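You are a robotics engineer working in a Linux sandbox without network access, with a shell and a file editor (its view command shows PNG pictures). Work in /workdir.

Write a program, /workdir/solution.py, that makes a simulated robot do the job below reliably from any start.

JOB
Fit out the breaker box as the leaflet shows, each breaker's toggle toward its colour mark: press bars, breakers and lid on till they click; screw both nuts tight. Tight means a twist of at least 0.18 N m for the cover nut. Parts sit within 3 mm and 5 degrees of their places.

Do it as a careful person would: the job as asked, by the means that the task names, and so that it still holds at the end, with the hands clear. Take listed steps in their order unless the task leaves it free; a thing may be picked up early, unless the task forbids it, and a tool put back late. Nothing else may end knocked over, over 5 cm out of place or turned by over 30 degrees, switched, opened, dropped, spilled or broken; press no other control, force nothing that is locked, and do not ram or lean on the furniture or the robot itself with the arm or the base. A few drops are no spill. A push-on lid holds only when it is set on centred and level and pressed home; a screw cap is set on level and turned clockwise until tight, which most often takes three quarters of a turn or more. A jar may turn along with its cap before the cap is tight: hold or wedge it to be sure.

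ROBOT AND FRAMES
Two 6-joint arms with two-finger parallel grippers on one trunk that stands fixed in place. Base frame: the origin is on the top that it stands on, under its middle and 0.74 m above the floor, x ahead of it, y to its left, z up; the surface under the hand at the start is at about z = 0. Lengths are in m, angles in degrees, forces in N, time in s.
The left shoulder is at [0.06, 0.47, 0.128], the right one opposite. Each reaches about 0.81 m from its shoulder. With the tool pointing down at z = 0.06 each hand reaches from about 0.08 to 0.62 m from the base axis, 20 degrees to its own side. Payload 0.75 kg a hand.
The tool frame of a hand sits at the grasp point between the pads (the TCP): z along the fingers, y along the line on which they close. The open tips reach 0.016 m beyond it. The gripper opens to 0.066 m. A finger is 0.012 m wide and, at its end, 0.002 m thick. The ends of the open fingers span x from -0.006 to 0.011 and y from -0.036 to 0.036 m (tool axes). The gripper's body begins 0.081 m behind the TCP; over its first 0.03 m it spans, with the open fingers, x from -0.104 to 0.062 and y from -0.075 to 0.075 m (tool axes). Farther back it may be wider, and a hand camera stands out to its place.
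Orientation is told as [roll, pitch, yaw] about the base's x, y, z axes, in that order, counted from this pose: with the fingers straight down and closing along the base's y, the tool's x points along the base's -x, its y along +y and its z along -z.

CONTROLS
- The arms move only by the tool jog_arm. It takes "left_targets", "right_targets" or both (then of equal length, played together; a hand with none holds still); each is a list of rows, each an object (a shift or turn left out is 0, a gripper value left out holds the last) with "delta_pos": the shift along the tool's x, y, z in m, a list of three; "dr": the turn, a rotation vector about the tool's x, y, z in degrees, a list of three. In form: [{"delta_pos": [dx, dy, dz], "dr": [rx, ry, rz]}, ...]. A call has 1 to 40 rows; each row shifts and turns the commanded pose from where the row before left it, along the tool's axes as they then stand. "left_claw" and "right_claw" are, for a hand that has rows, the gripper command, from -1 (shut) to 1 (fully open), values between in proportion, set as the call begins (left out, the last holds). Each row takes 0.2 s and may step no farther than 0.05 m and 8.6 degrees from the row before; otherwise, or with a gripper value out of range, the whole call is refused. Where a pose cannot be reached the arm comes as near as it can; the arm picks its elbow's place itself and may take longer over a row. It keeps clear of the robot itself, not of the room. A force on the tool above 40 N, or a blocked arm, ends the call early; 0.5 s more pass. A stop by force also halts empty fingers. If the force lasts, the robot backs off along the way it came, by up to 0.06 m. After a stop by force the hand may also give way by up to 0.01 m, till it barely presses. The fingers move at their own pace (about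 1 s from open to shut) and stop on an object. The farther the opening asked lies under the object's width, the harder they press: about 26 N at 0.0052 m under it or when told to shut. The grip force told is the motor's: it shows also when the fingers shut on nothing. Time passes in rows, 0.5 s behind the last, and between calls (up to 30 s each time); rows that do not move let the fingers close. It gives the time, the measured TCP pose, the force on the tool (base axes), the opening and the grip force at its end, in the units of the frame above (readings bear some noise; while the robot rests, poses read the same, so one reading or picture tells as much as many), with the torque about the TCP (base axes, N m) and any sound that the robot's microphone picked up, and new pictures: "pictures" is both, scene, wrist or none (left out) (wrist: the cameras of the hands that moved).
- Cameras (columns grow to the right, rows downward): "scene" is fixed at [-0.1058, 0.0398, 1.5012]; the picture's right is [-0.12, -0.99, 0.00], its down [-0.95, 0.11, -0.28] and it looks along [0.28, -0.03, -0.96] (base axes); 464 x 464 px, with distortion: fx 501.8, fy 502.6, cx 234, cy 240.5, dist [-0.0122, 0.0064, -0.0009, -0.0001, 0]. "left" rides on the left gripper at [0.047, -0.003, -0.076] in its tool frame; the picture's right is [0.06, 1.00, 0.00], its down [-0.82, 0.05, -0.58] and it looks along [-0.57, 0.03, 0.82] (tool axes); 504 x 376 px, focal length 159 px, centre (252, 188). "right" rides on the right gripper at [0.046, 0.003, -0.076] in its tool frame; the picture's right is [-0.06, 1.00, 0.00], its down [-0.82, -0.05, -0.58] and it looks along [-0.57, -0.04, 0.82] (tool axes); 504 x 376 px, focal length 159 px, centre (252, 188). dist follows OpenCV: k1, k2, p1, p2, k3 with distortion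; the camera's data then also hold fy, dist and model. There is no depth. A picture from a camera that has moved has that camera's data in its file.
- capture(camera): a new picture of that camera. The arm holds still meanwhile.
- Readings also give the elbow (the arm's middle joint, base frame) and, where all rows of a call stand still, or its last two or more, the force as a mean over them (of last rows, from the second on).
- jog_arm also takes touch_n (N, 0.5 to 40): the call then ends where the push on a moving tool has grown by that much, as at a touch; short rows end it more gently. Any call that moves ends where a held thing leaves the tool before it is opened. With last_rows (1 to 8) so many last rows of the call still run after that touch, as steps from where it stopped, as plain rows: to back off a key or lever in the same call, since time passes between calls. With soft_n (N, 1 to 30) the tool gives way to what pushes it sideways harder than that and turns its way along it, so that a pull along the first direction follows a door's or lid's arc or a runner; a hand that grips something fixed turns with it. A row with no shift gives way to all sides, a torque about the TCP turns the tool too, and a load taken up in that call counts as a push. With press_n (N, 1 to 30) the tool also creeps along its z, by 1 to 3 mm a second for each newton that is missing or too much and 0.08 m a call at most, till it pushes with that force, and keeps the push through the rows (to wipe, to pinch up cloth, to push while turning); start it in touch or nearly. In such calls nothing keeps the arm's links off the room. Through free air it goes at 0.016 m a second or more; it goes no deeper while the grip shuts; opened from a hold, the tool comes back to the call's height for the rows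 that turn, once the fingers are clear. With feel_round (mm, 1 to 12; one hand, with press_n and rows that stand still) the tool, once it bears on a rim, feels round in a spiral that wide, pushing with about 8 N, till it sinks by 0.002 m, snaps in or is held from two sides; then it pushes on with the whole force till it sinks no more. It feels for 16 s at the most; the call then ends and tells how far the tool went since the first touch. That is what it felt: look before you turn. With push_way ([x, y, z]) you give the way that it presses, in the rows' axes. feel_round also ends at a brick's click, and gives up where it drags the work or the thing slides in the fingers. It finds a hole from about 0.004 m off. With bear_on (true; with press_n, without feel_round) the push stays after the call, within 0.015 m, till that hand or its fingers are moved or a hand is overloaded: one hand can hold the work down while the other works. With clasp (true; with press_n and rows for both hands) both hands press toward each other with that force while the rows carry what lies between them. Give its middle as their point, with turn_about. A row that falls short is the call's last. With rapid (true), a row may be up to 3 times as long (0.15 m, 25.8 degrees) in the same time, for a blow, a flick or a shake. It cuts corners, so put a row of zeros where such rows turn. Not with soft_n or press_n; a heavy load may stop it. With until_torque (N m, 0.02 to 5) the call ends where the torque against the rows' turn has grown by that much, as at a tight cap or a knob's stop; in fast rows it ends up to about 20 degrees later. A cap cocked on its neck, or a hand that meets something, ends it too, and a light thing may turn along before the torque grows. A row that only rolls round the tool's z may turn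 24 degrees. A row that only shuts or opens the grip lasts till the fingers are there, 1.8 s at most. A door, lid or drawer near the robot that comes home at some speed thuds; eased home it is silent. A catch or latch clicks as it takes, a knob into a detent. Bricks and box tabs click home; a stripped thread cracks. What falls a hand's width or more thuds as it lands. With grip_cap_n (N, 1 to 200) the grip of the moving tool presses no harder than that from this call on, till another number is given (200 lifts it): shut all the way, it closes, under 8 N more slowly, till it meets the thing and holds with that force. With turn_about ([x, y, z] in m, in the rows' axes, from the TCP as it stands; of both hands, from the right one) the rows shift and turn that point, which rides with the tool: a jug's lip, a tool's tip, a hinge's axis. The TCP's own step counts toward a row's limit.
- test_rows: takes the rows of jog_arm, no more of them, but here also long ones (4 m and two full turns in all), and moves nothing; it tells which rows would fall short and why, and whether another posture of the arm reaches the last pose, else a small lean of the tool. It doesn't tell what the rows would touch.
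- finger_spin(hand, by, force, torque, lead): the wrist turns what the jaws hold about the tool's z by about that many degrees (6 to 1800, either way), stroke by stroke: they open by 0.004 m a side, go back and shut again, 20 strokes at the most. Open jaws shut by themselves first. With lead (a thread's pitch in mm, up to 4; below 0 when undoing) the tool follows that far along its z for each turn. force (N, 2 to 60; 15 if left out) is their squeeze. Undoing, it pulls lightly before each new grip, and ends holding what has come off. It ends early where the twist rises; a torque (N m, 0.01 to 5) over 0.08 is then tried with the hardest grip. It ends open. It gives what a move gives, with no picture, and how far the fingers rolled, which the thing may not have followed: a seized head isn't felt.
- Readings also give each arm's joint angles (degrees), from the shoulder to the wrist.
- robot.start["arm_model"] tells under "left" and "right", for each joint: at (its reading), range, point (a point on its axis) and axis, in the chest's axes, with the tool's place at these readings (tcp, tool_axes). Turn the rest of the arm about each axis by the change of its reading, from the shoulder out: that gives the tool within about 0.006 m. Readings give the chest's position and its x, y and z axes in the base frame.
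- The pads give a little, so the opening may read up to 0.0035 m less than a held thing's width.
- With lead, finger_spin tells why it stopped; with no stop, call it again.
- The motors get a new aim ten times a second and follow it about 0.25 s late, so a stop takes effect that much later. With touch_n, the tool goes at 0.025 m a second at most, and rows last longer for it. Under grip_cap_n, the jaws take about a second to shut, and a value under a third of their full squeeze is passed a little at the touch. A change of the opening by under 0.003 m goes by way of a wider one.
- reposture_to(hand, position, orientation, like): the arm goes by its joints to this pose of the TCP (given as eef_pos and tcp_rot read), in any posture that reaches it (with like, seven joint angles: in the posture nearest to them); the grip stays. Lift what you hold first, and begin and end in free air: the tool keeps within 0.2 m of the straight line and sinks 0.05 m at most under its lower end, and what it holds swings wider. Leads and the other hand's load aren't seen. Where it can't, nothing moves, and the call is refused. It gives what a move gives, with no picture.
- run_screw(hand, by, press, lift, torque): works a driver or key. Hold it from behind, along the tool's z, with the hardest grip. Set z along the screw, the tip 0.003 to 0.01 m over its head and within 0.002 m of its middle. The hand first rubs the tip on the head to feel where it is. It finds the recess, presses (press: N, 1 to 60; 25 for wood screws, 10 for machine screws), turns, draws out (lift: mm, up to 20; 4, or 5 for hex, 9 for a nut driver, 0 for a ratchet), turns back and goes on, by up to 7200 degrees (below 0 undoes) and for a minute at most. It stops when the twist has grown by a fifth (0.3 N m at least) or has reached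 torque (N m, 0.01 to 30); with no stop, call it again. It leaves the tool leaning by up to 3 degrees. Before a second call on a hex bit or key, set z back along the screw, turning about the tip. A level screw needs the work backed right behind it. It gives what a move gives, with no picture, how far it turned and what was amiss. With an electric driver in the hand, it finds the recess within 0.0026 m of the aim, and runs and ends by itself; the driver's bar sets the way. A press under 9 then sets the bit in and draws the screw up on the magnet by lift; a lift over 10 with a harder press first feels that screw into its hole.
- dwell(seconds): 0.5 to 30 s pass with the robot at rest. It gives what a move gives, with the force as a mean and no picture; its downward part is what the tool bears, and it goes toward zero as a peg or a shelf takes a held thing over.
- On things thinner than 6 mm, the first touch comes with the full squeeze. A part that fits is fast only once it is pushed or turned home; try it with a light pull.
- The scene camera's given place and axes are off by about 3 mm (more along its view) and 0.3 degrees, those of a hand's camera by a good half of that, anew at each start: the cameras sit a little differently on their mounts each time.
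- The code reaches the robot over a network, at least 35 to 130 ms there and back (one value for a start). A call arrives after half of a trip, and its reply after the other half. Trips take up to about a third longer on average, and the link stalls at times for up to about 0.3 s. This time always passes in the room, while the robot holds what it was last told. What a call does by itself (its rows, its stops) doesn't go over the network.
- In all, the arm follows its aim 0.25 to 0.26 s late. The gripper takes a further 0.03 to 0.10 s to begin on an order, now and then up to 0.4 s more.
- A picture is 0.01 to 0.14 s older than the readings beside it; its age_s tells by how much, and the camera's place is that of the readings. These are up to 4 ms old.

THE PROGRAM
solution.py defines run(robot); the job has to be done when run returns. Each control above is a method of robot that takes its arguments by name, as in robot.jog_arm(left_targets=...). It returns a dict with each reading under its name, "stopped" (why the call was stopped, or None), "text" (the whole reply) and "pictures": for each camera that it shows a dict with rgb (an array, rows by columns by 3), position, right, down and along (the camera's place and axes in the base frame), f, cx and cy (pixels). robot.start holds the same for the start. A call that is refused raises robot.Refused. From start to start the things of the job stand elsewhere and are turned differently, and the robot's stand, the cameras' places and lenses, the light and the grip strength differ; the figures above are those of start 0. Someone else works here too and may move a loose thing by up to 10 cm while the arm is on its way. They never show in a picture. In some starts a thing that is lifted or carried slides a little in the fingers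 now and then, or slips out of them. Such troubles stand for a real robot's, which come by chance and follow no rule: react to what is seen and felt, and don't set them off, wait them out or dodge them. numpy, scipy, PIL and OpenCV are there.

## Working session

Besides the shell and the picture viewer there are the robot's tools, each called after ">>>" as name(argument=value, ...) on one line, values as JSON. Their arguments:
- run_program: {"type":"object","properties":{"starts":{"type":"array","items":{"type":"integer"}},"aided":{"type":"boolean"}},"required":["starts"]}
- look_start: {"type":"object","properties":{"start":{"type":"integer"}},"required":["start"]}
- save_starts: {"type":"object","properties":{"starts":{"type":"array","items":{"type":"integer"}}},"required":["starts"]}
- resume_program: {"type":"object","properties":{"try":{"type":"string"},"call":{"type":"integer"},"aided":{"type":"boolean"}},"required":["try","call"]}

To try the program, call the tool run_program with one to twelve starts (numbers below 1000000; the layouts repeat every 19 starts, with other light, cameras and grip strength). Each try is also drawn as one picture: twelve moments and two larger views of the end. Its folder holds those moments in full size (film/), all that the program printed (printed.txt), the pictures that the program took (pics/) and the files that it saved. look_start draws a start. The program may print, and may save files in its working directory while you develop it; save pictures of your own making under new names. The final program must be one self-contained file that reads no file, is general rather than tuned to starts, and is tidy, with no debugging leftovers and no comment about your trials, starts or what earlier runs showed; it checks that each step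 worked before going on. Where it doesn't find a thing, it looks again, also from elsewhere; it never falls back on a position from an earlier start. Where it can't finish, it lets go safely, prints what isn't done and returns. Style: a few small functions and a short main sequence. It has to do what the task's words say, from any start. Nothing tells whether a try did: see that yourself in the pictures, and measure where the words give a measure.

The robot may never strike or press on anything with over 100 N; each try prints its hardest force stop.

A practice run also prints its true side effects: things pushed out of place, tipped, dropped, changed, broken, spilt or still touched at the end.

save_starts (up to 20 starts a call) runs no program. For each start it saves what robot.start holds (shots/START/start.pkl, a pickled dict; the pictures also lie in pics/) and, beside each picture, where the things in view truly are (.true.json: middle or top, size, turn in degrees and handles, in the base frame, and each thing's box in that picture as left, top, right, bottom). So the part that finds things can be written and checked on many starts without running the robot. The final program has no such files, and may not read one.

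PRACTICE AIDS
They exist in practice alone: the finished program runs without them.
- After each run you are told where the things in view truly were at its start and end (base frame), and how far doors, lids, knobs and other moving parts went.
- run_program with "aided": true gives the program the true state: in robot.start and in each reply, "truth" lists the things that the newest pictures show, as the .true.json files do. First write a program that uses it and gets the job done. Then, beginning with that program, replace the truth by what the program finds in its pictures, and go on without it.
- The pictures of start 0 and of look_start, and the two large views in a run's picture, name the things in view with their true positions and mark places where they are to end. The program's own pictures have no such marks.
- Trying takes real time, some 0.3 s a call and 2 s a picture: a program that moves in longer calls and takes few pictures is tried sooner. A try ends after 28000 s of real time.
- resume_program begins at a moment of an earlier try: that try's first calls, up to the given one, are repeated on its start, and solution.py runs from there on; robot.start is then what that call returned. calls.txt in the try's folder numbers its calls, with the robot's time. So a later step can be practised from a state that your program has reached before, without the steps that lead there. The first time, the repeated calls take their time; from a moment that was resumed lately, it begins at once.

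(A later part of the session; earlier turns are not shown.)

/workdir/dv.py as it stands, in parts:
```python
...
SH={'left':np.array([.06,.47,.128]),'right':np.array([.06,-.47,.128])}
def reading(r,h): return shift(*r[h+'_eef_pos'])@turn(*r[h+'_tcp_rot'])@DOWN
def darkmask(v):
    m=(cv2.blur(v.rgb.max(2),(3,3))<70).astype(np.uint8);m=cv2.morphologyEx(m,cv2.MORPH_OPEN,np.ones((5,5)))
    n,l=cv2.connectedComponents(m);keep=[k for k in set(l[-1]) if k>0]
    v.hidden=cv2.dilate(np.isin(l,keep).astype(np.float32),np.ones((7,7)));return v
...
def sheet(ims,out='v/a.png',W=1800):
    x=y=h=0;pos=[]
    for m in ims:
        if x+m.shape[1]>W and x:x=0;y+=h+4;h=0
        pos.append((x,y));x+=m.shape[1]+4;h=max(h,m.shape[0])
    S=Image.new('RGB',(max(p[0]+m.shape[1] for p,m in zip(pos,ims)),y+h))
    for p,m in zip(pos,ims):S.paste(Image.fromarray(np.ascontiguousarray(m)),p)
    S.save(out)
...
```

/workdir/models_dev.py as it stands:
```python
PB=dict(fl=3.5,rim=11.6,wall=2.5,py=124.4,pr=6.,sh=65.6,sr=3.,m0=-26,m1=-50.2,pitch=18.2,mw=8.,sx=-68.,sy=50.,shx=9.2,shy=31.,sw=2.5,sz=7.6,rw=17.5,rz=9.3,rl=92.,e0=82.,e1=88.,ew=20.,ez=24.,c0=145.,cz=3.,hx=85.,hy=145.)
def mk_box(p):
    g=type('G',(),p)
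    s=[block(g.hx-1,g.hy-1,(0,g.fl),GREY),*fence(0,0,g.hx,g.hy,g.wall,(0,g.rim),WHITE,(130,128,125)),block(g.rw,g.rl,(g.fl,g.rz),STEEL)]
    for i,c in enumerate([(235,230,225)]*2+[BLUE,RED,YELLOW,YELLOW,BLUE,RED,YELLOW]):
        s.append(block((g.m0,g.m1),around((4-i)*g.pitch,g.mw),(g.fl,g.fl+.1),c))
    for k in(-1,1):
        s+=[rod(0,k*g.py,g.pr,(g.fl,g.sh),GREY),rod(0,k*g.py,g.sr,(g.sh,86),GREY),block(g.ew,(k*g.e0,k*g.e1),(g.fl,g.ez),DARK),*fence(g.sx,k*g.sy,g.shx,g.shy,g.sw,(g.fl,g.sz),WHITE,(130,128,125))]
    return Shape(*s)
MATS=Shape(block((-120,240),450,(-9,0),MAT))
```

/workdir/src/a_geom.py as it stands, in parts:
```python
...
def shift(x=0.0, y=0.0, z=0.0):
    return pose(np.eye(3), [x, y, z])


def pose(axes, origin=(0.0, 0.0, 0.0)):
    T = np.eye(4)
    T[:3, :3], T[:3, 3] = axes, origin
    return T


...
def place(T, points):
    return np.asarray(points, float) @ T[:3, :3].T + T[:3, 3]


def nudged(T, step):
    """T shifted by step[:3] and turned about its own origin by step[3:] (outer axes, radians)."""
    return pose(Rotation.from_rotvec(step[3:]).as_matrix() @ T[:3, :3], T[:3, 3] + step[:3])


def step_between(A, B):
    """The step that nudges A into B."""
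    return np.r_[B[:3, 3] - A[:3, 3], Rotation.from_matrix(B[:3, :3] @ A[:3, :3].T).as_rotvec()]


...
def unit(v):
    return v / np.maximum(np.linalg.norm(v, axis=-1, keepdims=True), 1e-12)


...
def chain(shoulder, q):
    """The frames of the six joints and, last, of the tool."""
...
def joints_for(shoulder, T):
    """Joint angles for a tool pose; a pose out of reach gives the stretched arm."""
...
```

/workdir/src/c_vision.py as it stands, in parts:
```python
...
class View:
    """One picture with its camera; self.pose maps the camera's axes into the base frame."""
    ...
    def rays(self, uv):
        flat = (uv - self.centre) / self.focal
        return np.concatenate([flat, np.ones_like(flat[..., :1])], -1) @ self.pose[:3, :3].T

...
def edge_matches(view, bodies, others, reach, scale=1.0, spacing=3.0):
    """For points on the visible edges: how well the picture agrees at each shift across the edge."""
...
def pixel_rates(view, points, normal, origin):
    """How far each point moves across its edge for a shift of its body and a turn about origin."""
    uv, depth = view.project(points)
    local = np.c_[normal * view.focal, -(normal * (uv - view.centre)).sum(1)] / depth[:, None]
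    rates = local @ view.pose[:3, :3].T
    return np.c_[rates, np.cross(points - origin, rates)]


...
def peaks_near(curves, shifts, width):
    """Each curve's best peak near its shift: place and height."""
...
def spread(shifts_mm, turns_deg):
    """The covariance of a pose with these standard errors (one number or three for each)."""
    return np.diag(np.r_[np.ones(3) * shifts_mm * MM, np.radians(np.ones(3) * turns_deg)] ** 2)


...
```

View /workdir/v/a.png

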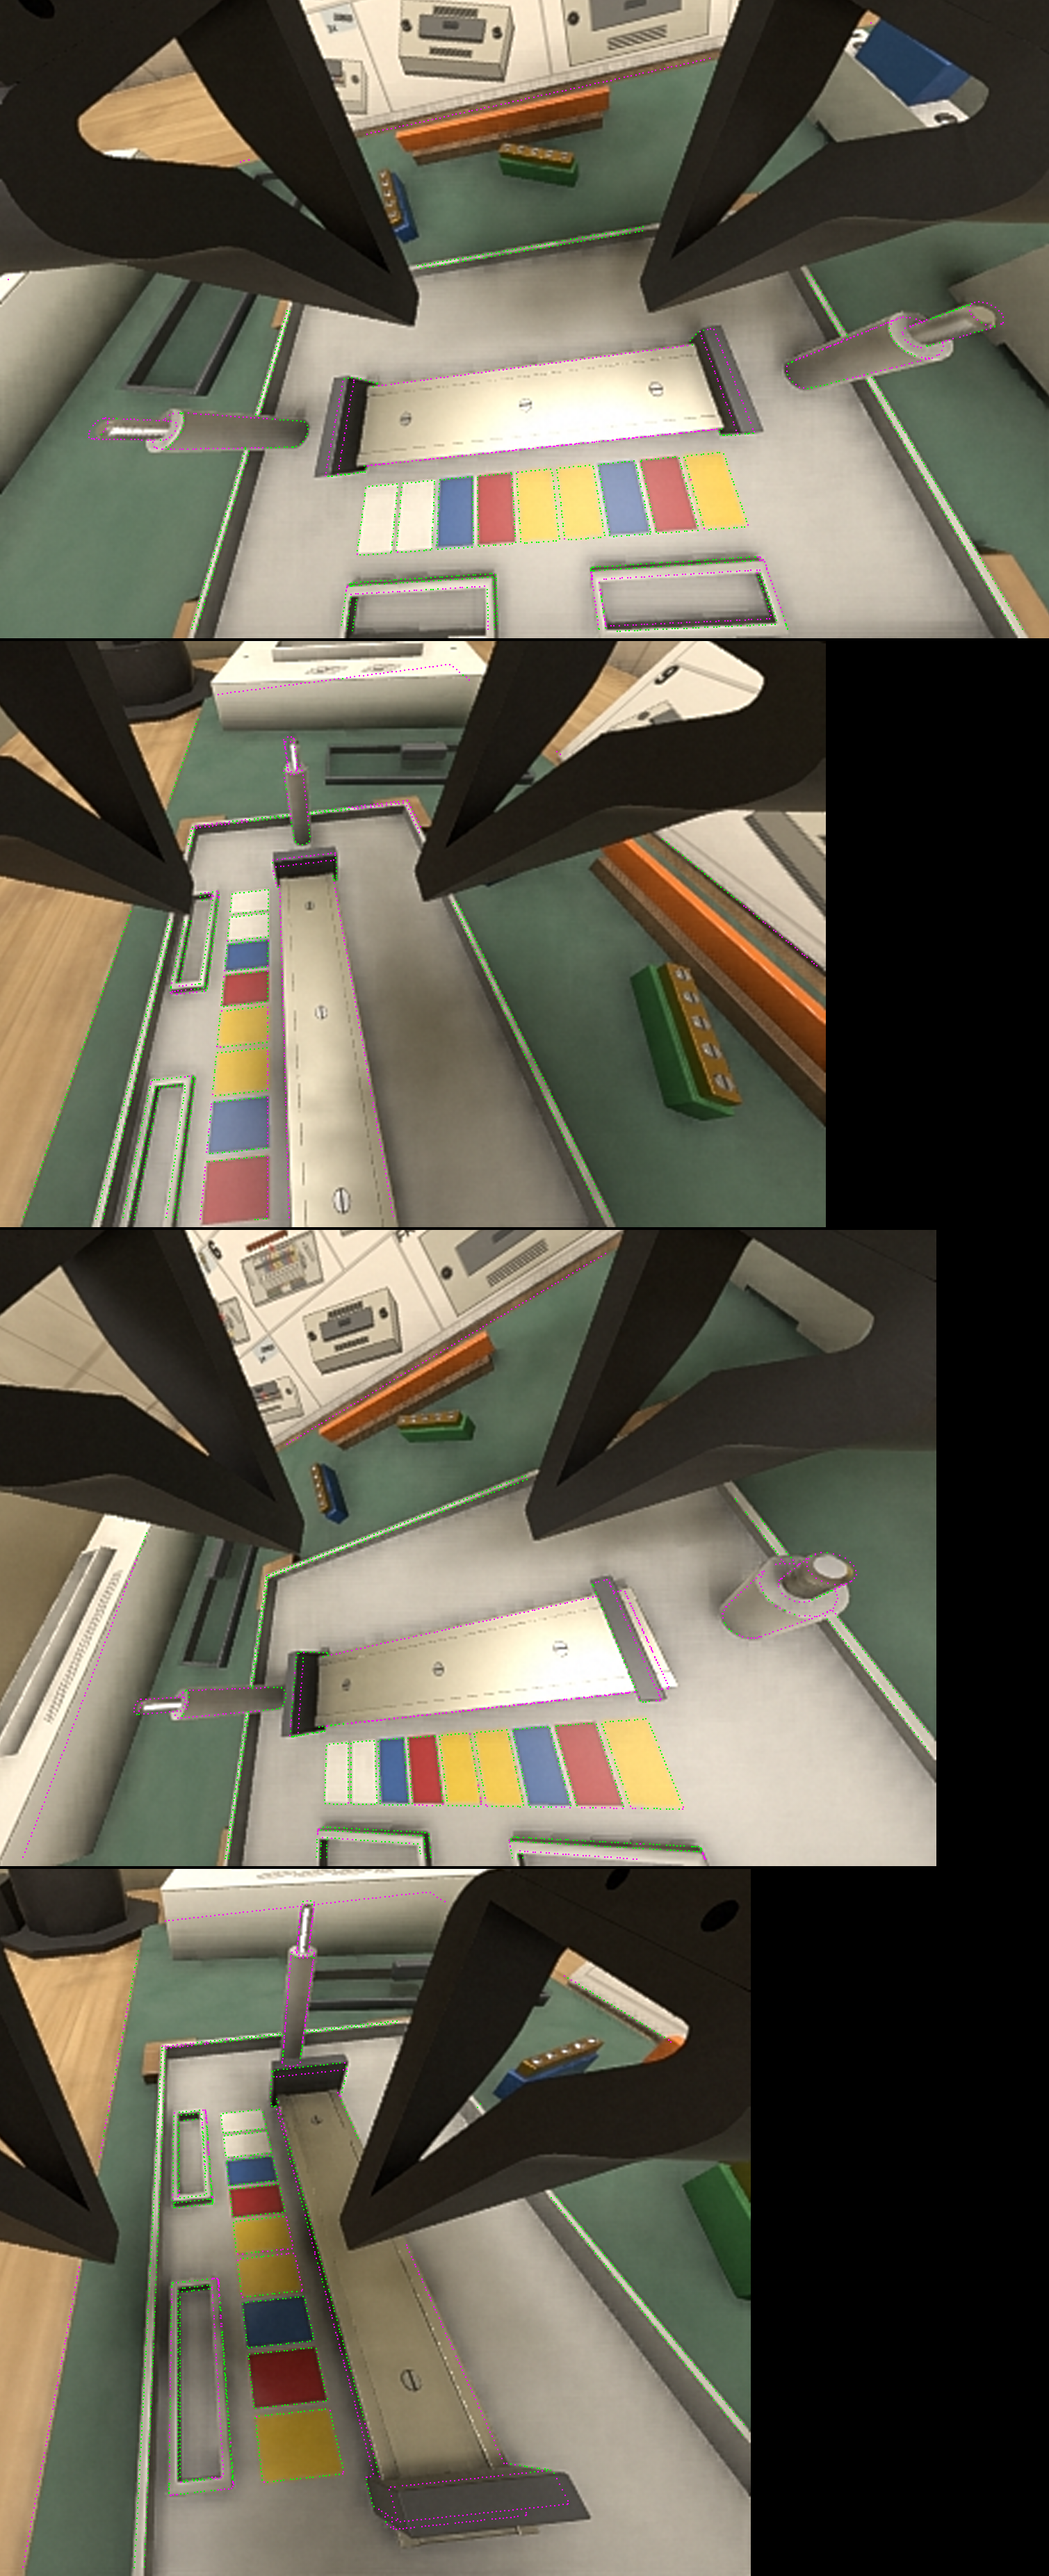

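```bash
cd /workdir; cat >> dv.py <<'E'
def calib(mk,P,items,free,iters=4,reach=(4,3,2,2,2,2),sd=3.,pose_prior=spread(20,10),verbose=True):
    """items: list of [view, pose, others]; mk(P)->Shape"""
    P=dict(P)
    for it in range(iters):
        S=mk(P);E=S.edges;dE=[(mk({**P,k:P[k]+.01}).edges-E)/.01 for k in free];n=len(free)
        H=np.eye(n)/sd**2;g=np.zeros(n);parts=[];sc=[]
        for item in items:
            v,T,oth=item[:3];f=edge_matches(v,[(S,T)],list(oth),reach[it],1.,2.)
            if f is None: parts.append(None);continue
            pts,nr,cur=f;loc=place(inv(T),pts);d=E[:,1]-E[:,0]
            t=np.clip(((loc[:,None]-E[None,:,0])*d).sum(2)/(d*d).sum(1),0,1)
            k=np.linalg.norm(E[None,:,0]+t[...,None]*d-loc[:,None],axis=2).argmin(1);t=t[np.arange(len(k)),k][:,None]
            J=pixel_rates(v,pts,nr,T[:3,3]);A=np.array([(((D[k,0]*(1-t)+D[k,1]*t)@T[:3,:3].T)*J[:,:3]).sum(1) for D in dE]).T
            pk,h=peaks_near(cur,np.zeros(len(k)),reach[it]*1.2);w=h**2*np.exp(-.5*(pk/reach[it]/1.2)**2)/10
            pp=item[3] if len(item)>3 else pose_prior
            Hp=np.linalg.inv((J.T*w)@J+np.linalg.inv(pp));C=(J.T*w)@A;b=J.T@(w*pk)
            H+=(A.T*w)@A-C.T@Hp@C;g+=A.T@(w*pk)-C.T@Hp@b;parts.append((Hp,C,b));sc.append(cur[:,cur.shape[1]//2].mean())
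        x=np.linalg.solve(H,g)
        for k,dx in zip(free,x):P[k]+=dx
        for item,p in zip(items,parts):
            if p:item[1]=nudged(item[1],p[0]@(p[2]-p[1]@x))
    if verbose:print('score',np.array(sc));print(', '.join('%s=%.2f(%.2f)'%(k,P[k],s) for k,s in zip(free,np.sqrt(np.diag(np.linalg.inv(H))))))
    return P
E
cat > t2.py <<'E'
exec(open('dv.py').read())
L=pickle.load(open('runs/006_start0/log.pkl','rb'))
B=shift(.265,-.025,.009);items=[];bp=pickle.load(open('boxposes.pkl','rb'))
for i,T in bp:
    e=L[i];v=darkmask(View(e['r']['pictures'][e['h']]));v.pose=T;items.append([v,B,[(MATS,B)]])
PB.update(ez=28,sw=3,sr=2.8)
P=calib(mk_box,PB,items,[k for k in PB if k not in('hy','c0','cz')],iters=6)
for (i,_),(v,T,_) in zip(bp,items):
    e=L[i];h=e['h'];Tr=reading(e['r'],h);mount=inv(Tr)@View(e['r']['pictures'][h]).pose
    Tt=B@inv(T)@v.pose@inv(mount);q=joints_for(SH[h],Tr)
    print(i,h,np.degrees(q).round(),np.degrees(joints_for(SH[h],Tt)-q),step_between(Tr,Tt)[:3]*1e3)
E
python3 t2.py; python3 - <<'E'
exec(open('/workdir/dv.py').read())
L=pickle.load(open('runs/006_start0/log.pkl','rb'))
pq={}
rows=[]
for i,e in enumerate(L):
    h=e['h']
    if h=='right' and i>52: continue
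    qc=np.degrees(joints_for(SH[h],e['cmd']));q=np.degrees(joints_for(SH[h],reading(e['r'],h)))
    if h in pq: rows.append((h=='left',qc-pq[h],q-qc,q))
    pq[h]=qc
for hh in (0,1):
  for j in range(6):
    for s in(1,-1):
        v=np.array([r[2][j] for r in rows if r[0]==hh and s*r[1][j]>3]);print(hh,j,s,len(v),'%.2f+-%.2f'%(v.mean(),v.std()) if len(v) else '',end=' | ')
    print()
for r in rows:
    if r[1][1]<-3: 
        q=np.radians(r[3]);F=chain(np.zeros(3),q);print('%.2f %.2f;'%(np.hypot(*F[4][:2,3]),r[2][1]),end=' ')
E
```

```text
score [0.63 0.7  0.69 0.73 0.69 0.7  0.7  0.66 0.65 0.68 0.62 0.67 0.7  0.63 0.7  0.7  0.65]
fl=3.88(0.22), rim=13.39(0.20), wall=2.90(0.04), py=125.20(0.12), pr=7.09(0.05), sh=67.61(0.22), sr=2.49(0.06), m0=-26.08(0.06), m1=-50.03(0.06), pitch=18.21(0.02), mw=8.03(0.03), sx=-68.09(0.05), sy=50.08(0.06), shx=8.99(0.03), shy=30.98(0.05), sw=2.84(0.04), sz=9.03(0.23), rw=17.84(0.08), rz=11.93(0.36), rl=91.13(0.19), e0=82.41(0.09), e1=90.04(0.10), ew=19.80(0.07), ez=29.24(0.24), hx=84.91(0.04)
5 right [60. 22. -8.  5. 69. 59.] [-1.68 -0.1   0.79  4.47 -0.85 -2.11] [ 0.1   0.35 -1.43]
6 right [ 73.  15.   4. -19.  58.  82.] [-1.82 -0.11  0.72  4.25 -0.78 -1.91] [ 0.93 -4.3  -6.2 ]
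9 right [ 50.  35. -28.  21.  88.  47.] [-1.59 -0.23  0.89  4.49 -0.74 -2.18] [1.1  1.91 3.47]
12 right [ 66.  23. -12.  -4.  71.  23.] [-1.49 -0.21  0.99  4.33 -0.92 -1.79] [-1.92 -0.81 -3.77]
15 right [ 64.  23. -12.   4.  71. -27.] [-1.39 -0.33  1.13  4.43 -0.84 -1.79] [-2.72 -0.13 -1.59]
16 right [ 59.  12.   9.  16.  50. -39.] [-1.38 -0.22  0.75  4.46 -0.59 -1.82] [0.72 0.35 1.32]
19 right [ 66.  12.   5.  -7.  59. 114.] [-1.89 -0.28  1.03  4.29 -0.97 -2.1 ] [ 0.86 -3.16 -3.93]
22 right [ 52.   8.  17.  24.  50. 119.] [-1.81 -0.2   0.97  4.59 -0.91 -2.46] [ 4.09 -0.48  1.42]
25 right [52.  7. 17. 26. 44. 36.] [-1.82  0.27  0.02  4.77 -0.13 -2.3 ] [6.35 0.84 2.92]
28 right [66. 21.  2. -1. 67. 66.] [-1.75 -0.08  0.86  4.38 -0.9  -2.03] [-0.99 -0.86 -3.11]
31 right [ 70.  23.  -2.  -1.  69. -20.] [-1.36 -0.39  1.37  4.29 -1.04 -1.62] [-3.97 -1.85 -3.25]
34 right [56. 13.  3. -1. 75. 56.] [-1.81 -0.16  0.83  4.45 -0.82 -2.15] [-2.13  0.34 -2.61]
37 right [ 53.   1.  20.  14.  54. -43.] [-1.45 -0.32  0.91  4.58 -0.71 -1.95] [-1.46  1.24  0.89]
120 left [-63.  31. -23.  -4.  75. -62.] [ 0.03  0.12 -0.29  0.46  0.46  2.22] [1.37 1.16 0.29]
123 left [-66.  32. -28.  -3.  77.  24.] [ 0.04  0.25 -0.49  0.35  0.43  2.31] [1.56 0.25 0.2 ]
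126 left [-72.  23. -10.  11.  60. -31.] [ 0.01  0.11 -0.24  0.46  0.34  2.23] [1.5  0.49 0.4 ]
129 left [ -57.   21.   -4.  -17.   63. -120.] [-0.03 -0.08  0.14  0.37  0.12  2.27] [ 0.05  1.43 -0.5 ]
0 0 1 7 -0.02+-0.21 | 0 0 -1 8 1.97+-4.46 | 
0 1 1 6 -0.28+-0.21 | 0 1 -1 13 2.37+-2.70 | 
0 2 1 17 -1.21+-3.00 | 0 2 -1 12 0.64+-0.24 | 
0 3 1 8 -3.41+-7.04 | 0 3 -1 8 -0.32+-0.21 | 
0 4 1 16 -0.28+-0.27 | 0 4 -1 22 1.05+-3.54 | 
0 5 1 10 -0.05+-0.18 | 0 5 -1 12 24.77+-80.31 | 
1 0 1 7 -0.33+-0.24 | 1 0 -1 11 -0.12+-0.19 | 
1 1 1 11 -0.22+-0.36 | 1 1 -1 9 1.48+-0.64 | 
1 2 1 19 -0.25+-0.35 | 1 2 -1 19 0.56+-0.45 | 
1 3 1 9 0.63+-0.26 | 1 3 -1 9 0.83+-0.34 | 
1 4 1 21 -0.21+-0.32 | 1 4 -1 19 0.33+-0.28 | 
1 5 1 14 -0.47+-0.25 | 1 5 -1 13 -0.10+-0.28 | 
0.46 1.78; 0.42 1.94; 0.47 2.17; 0.40 1.74; 0.38 1.59; 0.45 2.00; 0.46 2.00; 0.42 1.72; 0.35 1.46; 0.32 0.97; 0.26 0.97; 0.24 0.81; 0.38 11.63; 0.22 0.72; 0.28 0.17; 0.37 1.54; 0.38 1.48; 0.49 2.30; 0.49 2.08; 0.50 1.65; 0.47 2.00; 0.37 1.42; 
```

```bash
cd /workdir; cat > t3.py <<'E'
exec(open('dv.py').read())
L=pickle.load(open('runs/006_start0/log.pkl','rb'))
ims=[]
for i in (0,1,3):
    r=L[i]['r'];im=r['pictures']['right']['rgb'].astype(np.float32);print(r['right_finger_gap'],inv(reading(r,'right'))@View(r['pictures']['right']).pose if i==0 else '')
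    im=(255*(im/255)**.55).astype(np.uint8)[130:,:270]
    im=cv2.resize(im,None,fx=2.4,fy=2.4,interpolation=cv2.INTER_CUBIC)
    for u in range(0,270,20): cv2.line(im,(int(u*2.4),0),(int(u*2.4),8),(255,0,0));cv2.putText(im,str(u),(int(u*2.4),20),0,.35,(255,0,0))
    for w in range(140,376,20): cv2.line(im,(0,int((w-130)*2.4)),(8,int((w-130)*2.4)),(255,0,0));cv2.putText(im,str(w),(10,int((w-130)*2.4)),0,.35,(255,0,0))
    ims.append(im)
sheet(ims,W=2000)
ims=[cv2.resize(L[i]['r']['pictures']['right']['rgb'][:200,130:380][::-1,::-1],None,fx=2.6,fy=2.6,interpolation=cv2.INTER_CUBIC) for i in (40,41,44,45,48,51)]
sheet(ims,'v/b.png',W=2000)
E
python3 t3.py
```

```text
0.0659 [[-0.06 -0.82 -0.57  0.05]
 [ 1.   -0.05 -0.04  0.  ]
 [ 0.   -0.58  0.82 -0.08]
 [ 0.    0.    0.    1.  ]]
0.0461 
0.0 
```

View /workdir/v/a.png

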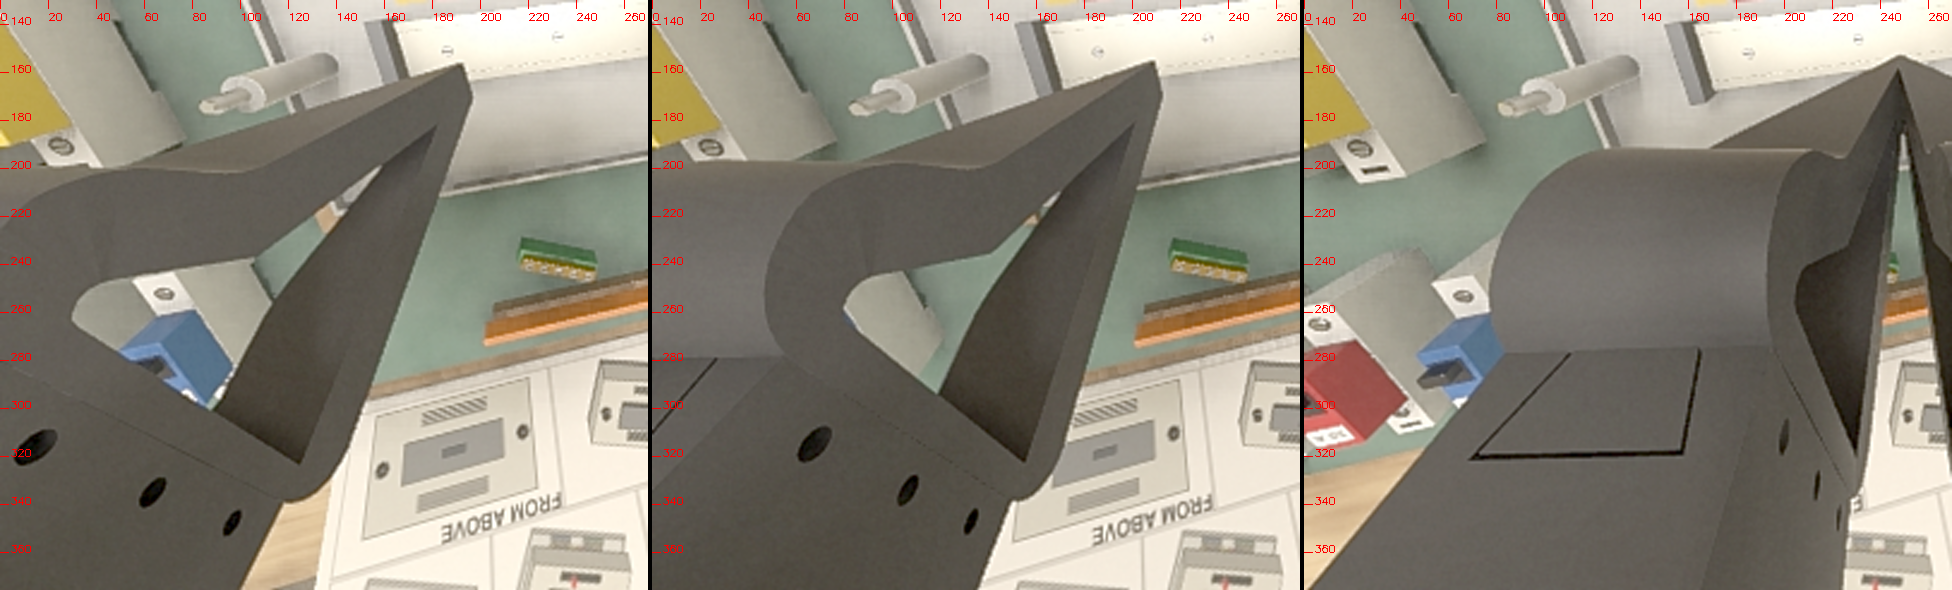

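View /workdir/v/b.png

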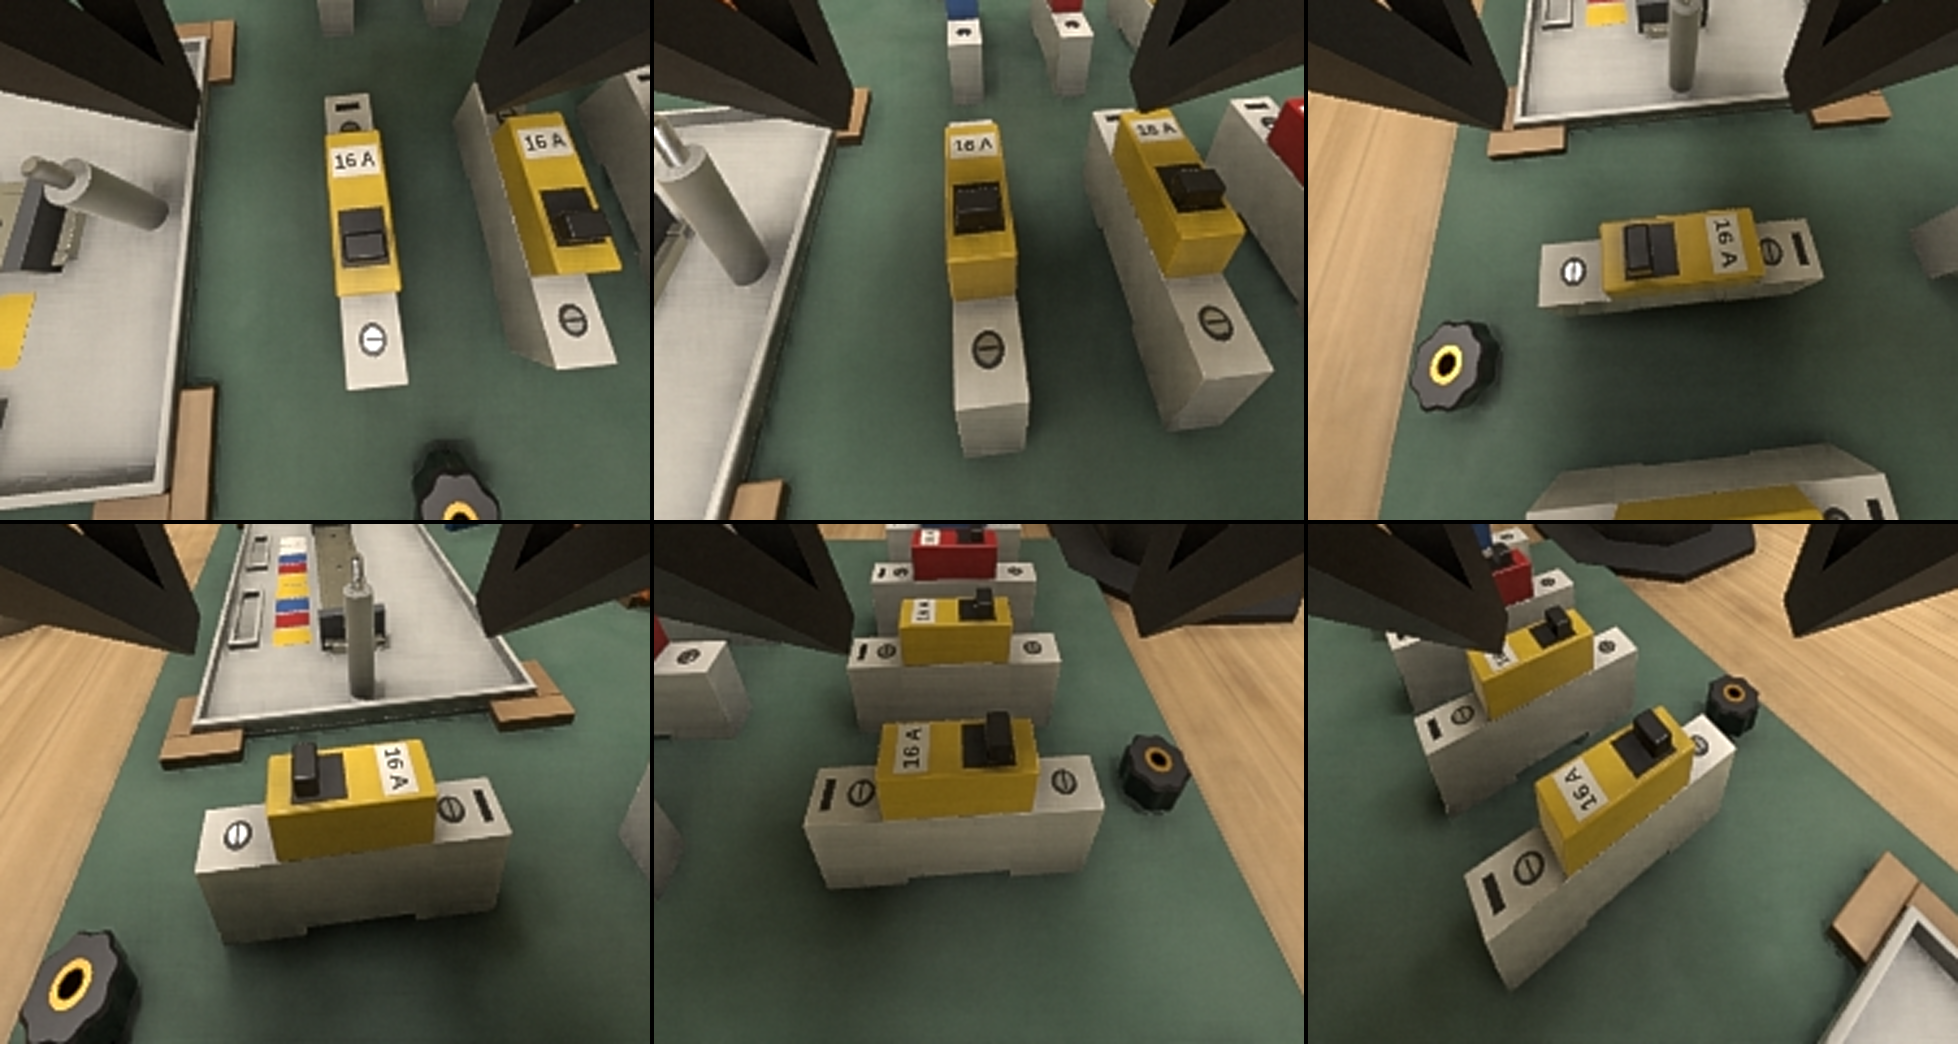

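```bash
cd /workdir; cat > t4.py <<'E'
exec(open('dv.py').read())
L=pickle.load(open('runs/006_start0/log.pkl','rb'))
r=L[0]['r'];v=View(r['pictures']['right']);v.pose=inv(reading(r,'right'))@v.pose;print(v.pose.round(4).tolist())
def tri(obs):
    A=[];b=[]
    for g,uv in obs:
        d=unit(v.rays(np.array(uv,float)-.3));M=np.eye(3)-np.outer(d,d);A.append(M);b.append(M@(v.pose[:3,3]+[0,g/2e3,0]))
    return np.linalg.lstsq(np.vstack(A),np.hstack(b),rcond=None)[0]*1e3
for n,o in dict(tip=[(192.5,156.5),(209,155.7),(248,153.5)],tipfar=[(197,170.5),(212.5,169)],base=[(126,339),(156,338),(227,338)],hole=[(30,262),(80,259),(204,252)],holetop=[(125,323),(155,322),(230,320)],holetip=[(181,182),(200,181),(246,178)],kink=[(105,237),(141,235),(226,232)],b2=[(116,339),(148,338),(225,337)],o=[(63,335),(106,334),(213,333)]).items():
    print(n,tri(list(zip((65.9,46.1,0),o))))
s=pickle.load(open('shots/0/start.pkl','rb'));print((inv(reading(s,'left'))@View(s['pictures']['left']).pose).round(4).tolist())
ims=[cv2.resize((255*(L[i]['r']['pictures']['right']['rgb'][::-1,::-1]/255.)**.7).astype(np.uint8),None,fx=1.5,fy=1.5) for i in (133,)]
for i in (11,):
    ims.append(cv2.resize((255*(np.array(Image.open(f'shots/{i}/pics/000_scene.png'))[20:230,150:464,:3]/255.)**.55).astype(np.uint8),None,fx=4,fy=4,interpolation=cv2.INTER_CUBIC))
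sheet(ims[1:],W=2100)
E
python3 t4.py
```

```text
[[-0.0614, -0.8162, -0.5745, 0.0475], [0.9981, -0.05, -0.0356, 0.0032], [0.0003, -0.5756, 0.8178, -0.0751], [0.0, 0.0, 0.0, 1.0]]
tip [10.6  -1.35 12.46]
tipfar [ 1.23 -1.27 12.91]
base [-19.54  -8.79 -61.26]
hole [ 21.82  -7.05 -58.63]
holetop [-12.74  -7.21 -58.85]
holetip [ 6.08 -2.29 -7.87]
kink [ 14.37  -5.65 -47.61]
b2 [-14.38  -8.49 -62.23]
o [  4.17  -7.63 -65.37]
[[0.0584, -0.8163, -0.5747, 0.0469], [0.9983, 0.048, 0.0334, -0.0029], [0.0003, -0.5756, 0.8177, -0.0754], [0.0, 0.0, 0.0, 1.0]]
```

View /workdir/v/a.png

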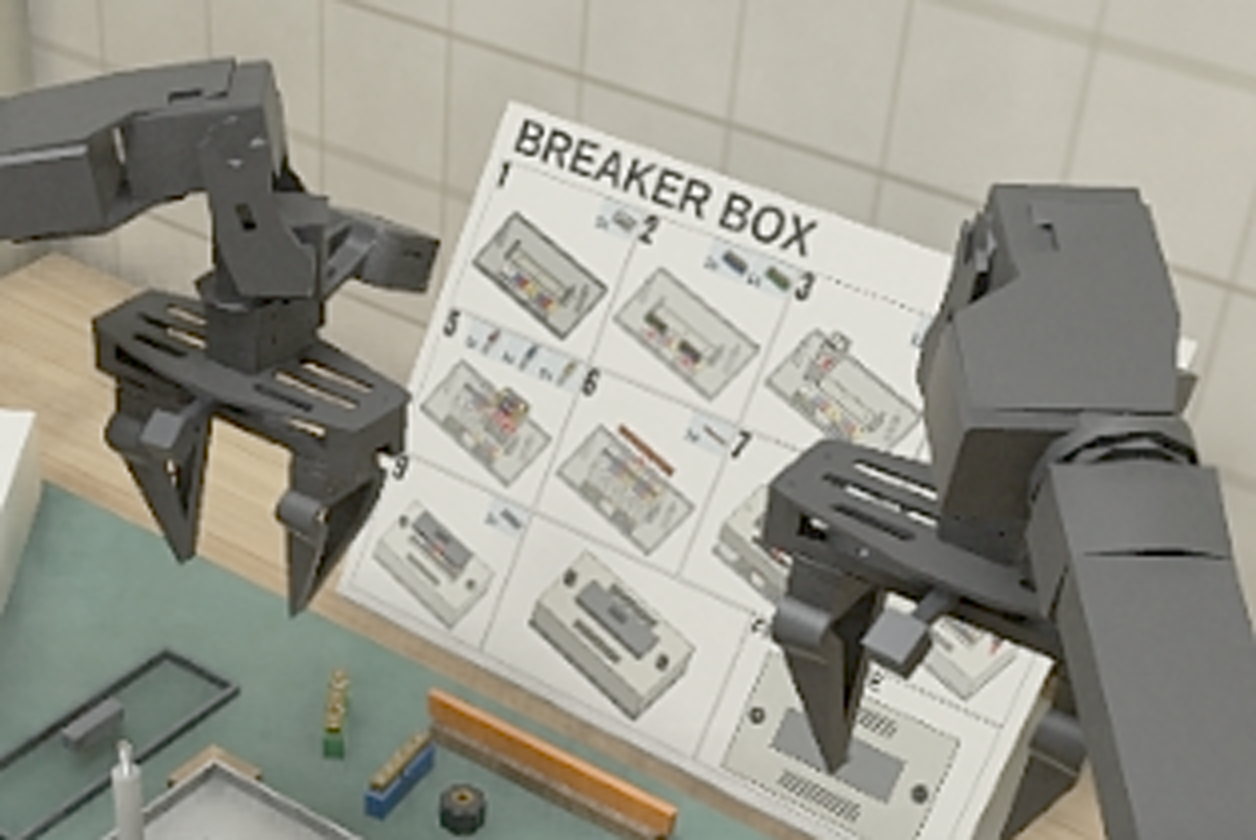

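```bash
cd /workdir; cat > t5.py <<'E'
exec(open('dv.py').read())
L=pickle.load(open('runs/006_start0/log.pkl','rb'))
for e in L[:50:1]:
    r=e['r']
    if e['h'] in r['pictures'] and e['tag']!='fingers':
        M=inv(reading(r,e['h']))@View(r['pictures'][e['h']]).pose;print(M[:3,3]*1e3,Rotation.from_matrix(M[:3,:3]).as_euler('xyz',degrees=True),end='\n')
print()
for i in range(0,19,3):
    r=pickle.load(open(f'shots/{i}/start.pkl','rb'))
    for h in SH:
        M=inv(reading(r,h))@View(r['pictures'][h]).pose;print(M[:3,3]*1e3,Rotation.from_matrix(M[:3,:3]).as_euler('xyz',degrees=True),end='  ')
    print()
E
python3 t5.py
```

```text
[ 47.36   2.87 -75.77] [-35.16   0.04  93.43]
[ 47.79   3.09 -75.64] [-35.07  -0.03  93.48]
[ 47.17   3.19 -74.98] [-35.13  -0.    93.51]
[ 46.89   3.79 -75.53] [-35.05  -0.01  93.47]
[ 46.29   4.14 -75.28] [-35.14  -0.01  93.47]
[ 46.26   3.7  -74.9 ] [-35.14  -0.07  93.49]
[ 47.62   2.17 -75.57] [-35.13  -0.03  93.47]
[ 46.65   2.05 -75.43] [-35.1    0.08  93.51]
[ 47.22   2.7  -75.48] [-35.16   0.04  93.47]
[ 47.62   3.18 -75.49] [-35.14  -0.02  93.53]
[ 45.88   3.93 -75.23] [-35.13  -0.    93.5 ]
[ 47.52   3.35 -75.41] [-35.07  -0.    93.48]
[ 46.28   3.52 -75.13] [-35.1    0.01  93.45]
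[ 47.61   3.3  -75.35] [-35.15  -0.03  93.43]
[ 47.56   3.08 -75.66] [-35.1   0.   93.5]
[ 46.11   4.   -75.6 ] [-35.06  -0.02  93.53]
[ 46.62   3.87 -75.34] [-35.07  -0.02  93.48]
[ 46.98   1.79 -75.45] [-35.13  -0.05  93.44]

[ 46.93  -2.87 -75.44] [-35.14  -0.02  86.65]  [ 47.49   3.29 -75.27] [-35.12  -0.04  93.5 ]  
[ 46.06  -2.48 -75.54] [-35.19  -0.04  86.57]  [ 45.22   2.62 -75.41] [-35.15   0.04  93.47]  
[ 46.43  -2.51 -75.31] [-35.08   0.01  86.64]  [ 45.69   2.51 -75.22] [-35.15  -0.02  93.51]  
[ 46.82  -2.43 -75.52] [-35.1    0.13  86.55]  [ 45.29   3.58 -75.38] [-35.03   0.05  93.46]  
[ 46.52  -2.36 -75.11] [-35.03   0.02  86.63]  [ 45.19   3.04 -75.14] [-35.09  -0.03  93.48]  
[ 46.5   -2.43 -75.49] [-35.07  -0.03  86.67]  [ 45.83   3.57 -75.71] [-35.07   0.02  93.47]  
[ 46.33  -2.84 -75.61] [-35.22   0.02  86.59]  [ 45.42   2.22 -75.51] [-35.2    0.01  93.46]  
```

```bash
cd /workdir; cat > t6.py <<'E'
exec(open('dv.py').read())
ims=[]
for h in SH:
  for i in range(0,19,2):
    r=pickle.load(open(f'shots/{i}/start.pkl','rb'));im=r['pictures'][h]['rgb'][140:185,170:215].copy()
    im=cv2.resize((255*(im/255.)**.6).astype(np.uint8),None,fx=4,fy=4,interpolation=cv2.INTER_CUBIC);im[80]=(255,0,0);im[:,100]=(255,0,0);ims.append(im)
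sheet(ims,W=1850)
E
python3 t6.py
```

```text
(no output)
```

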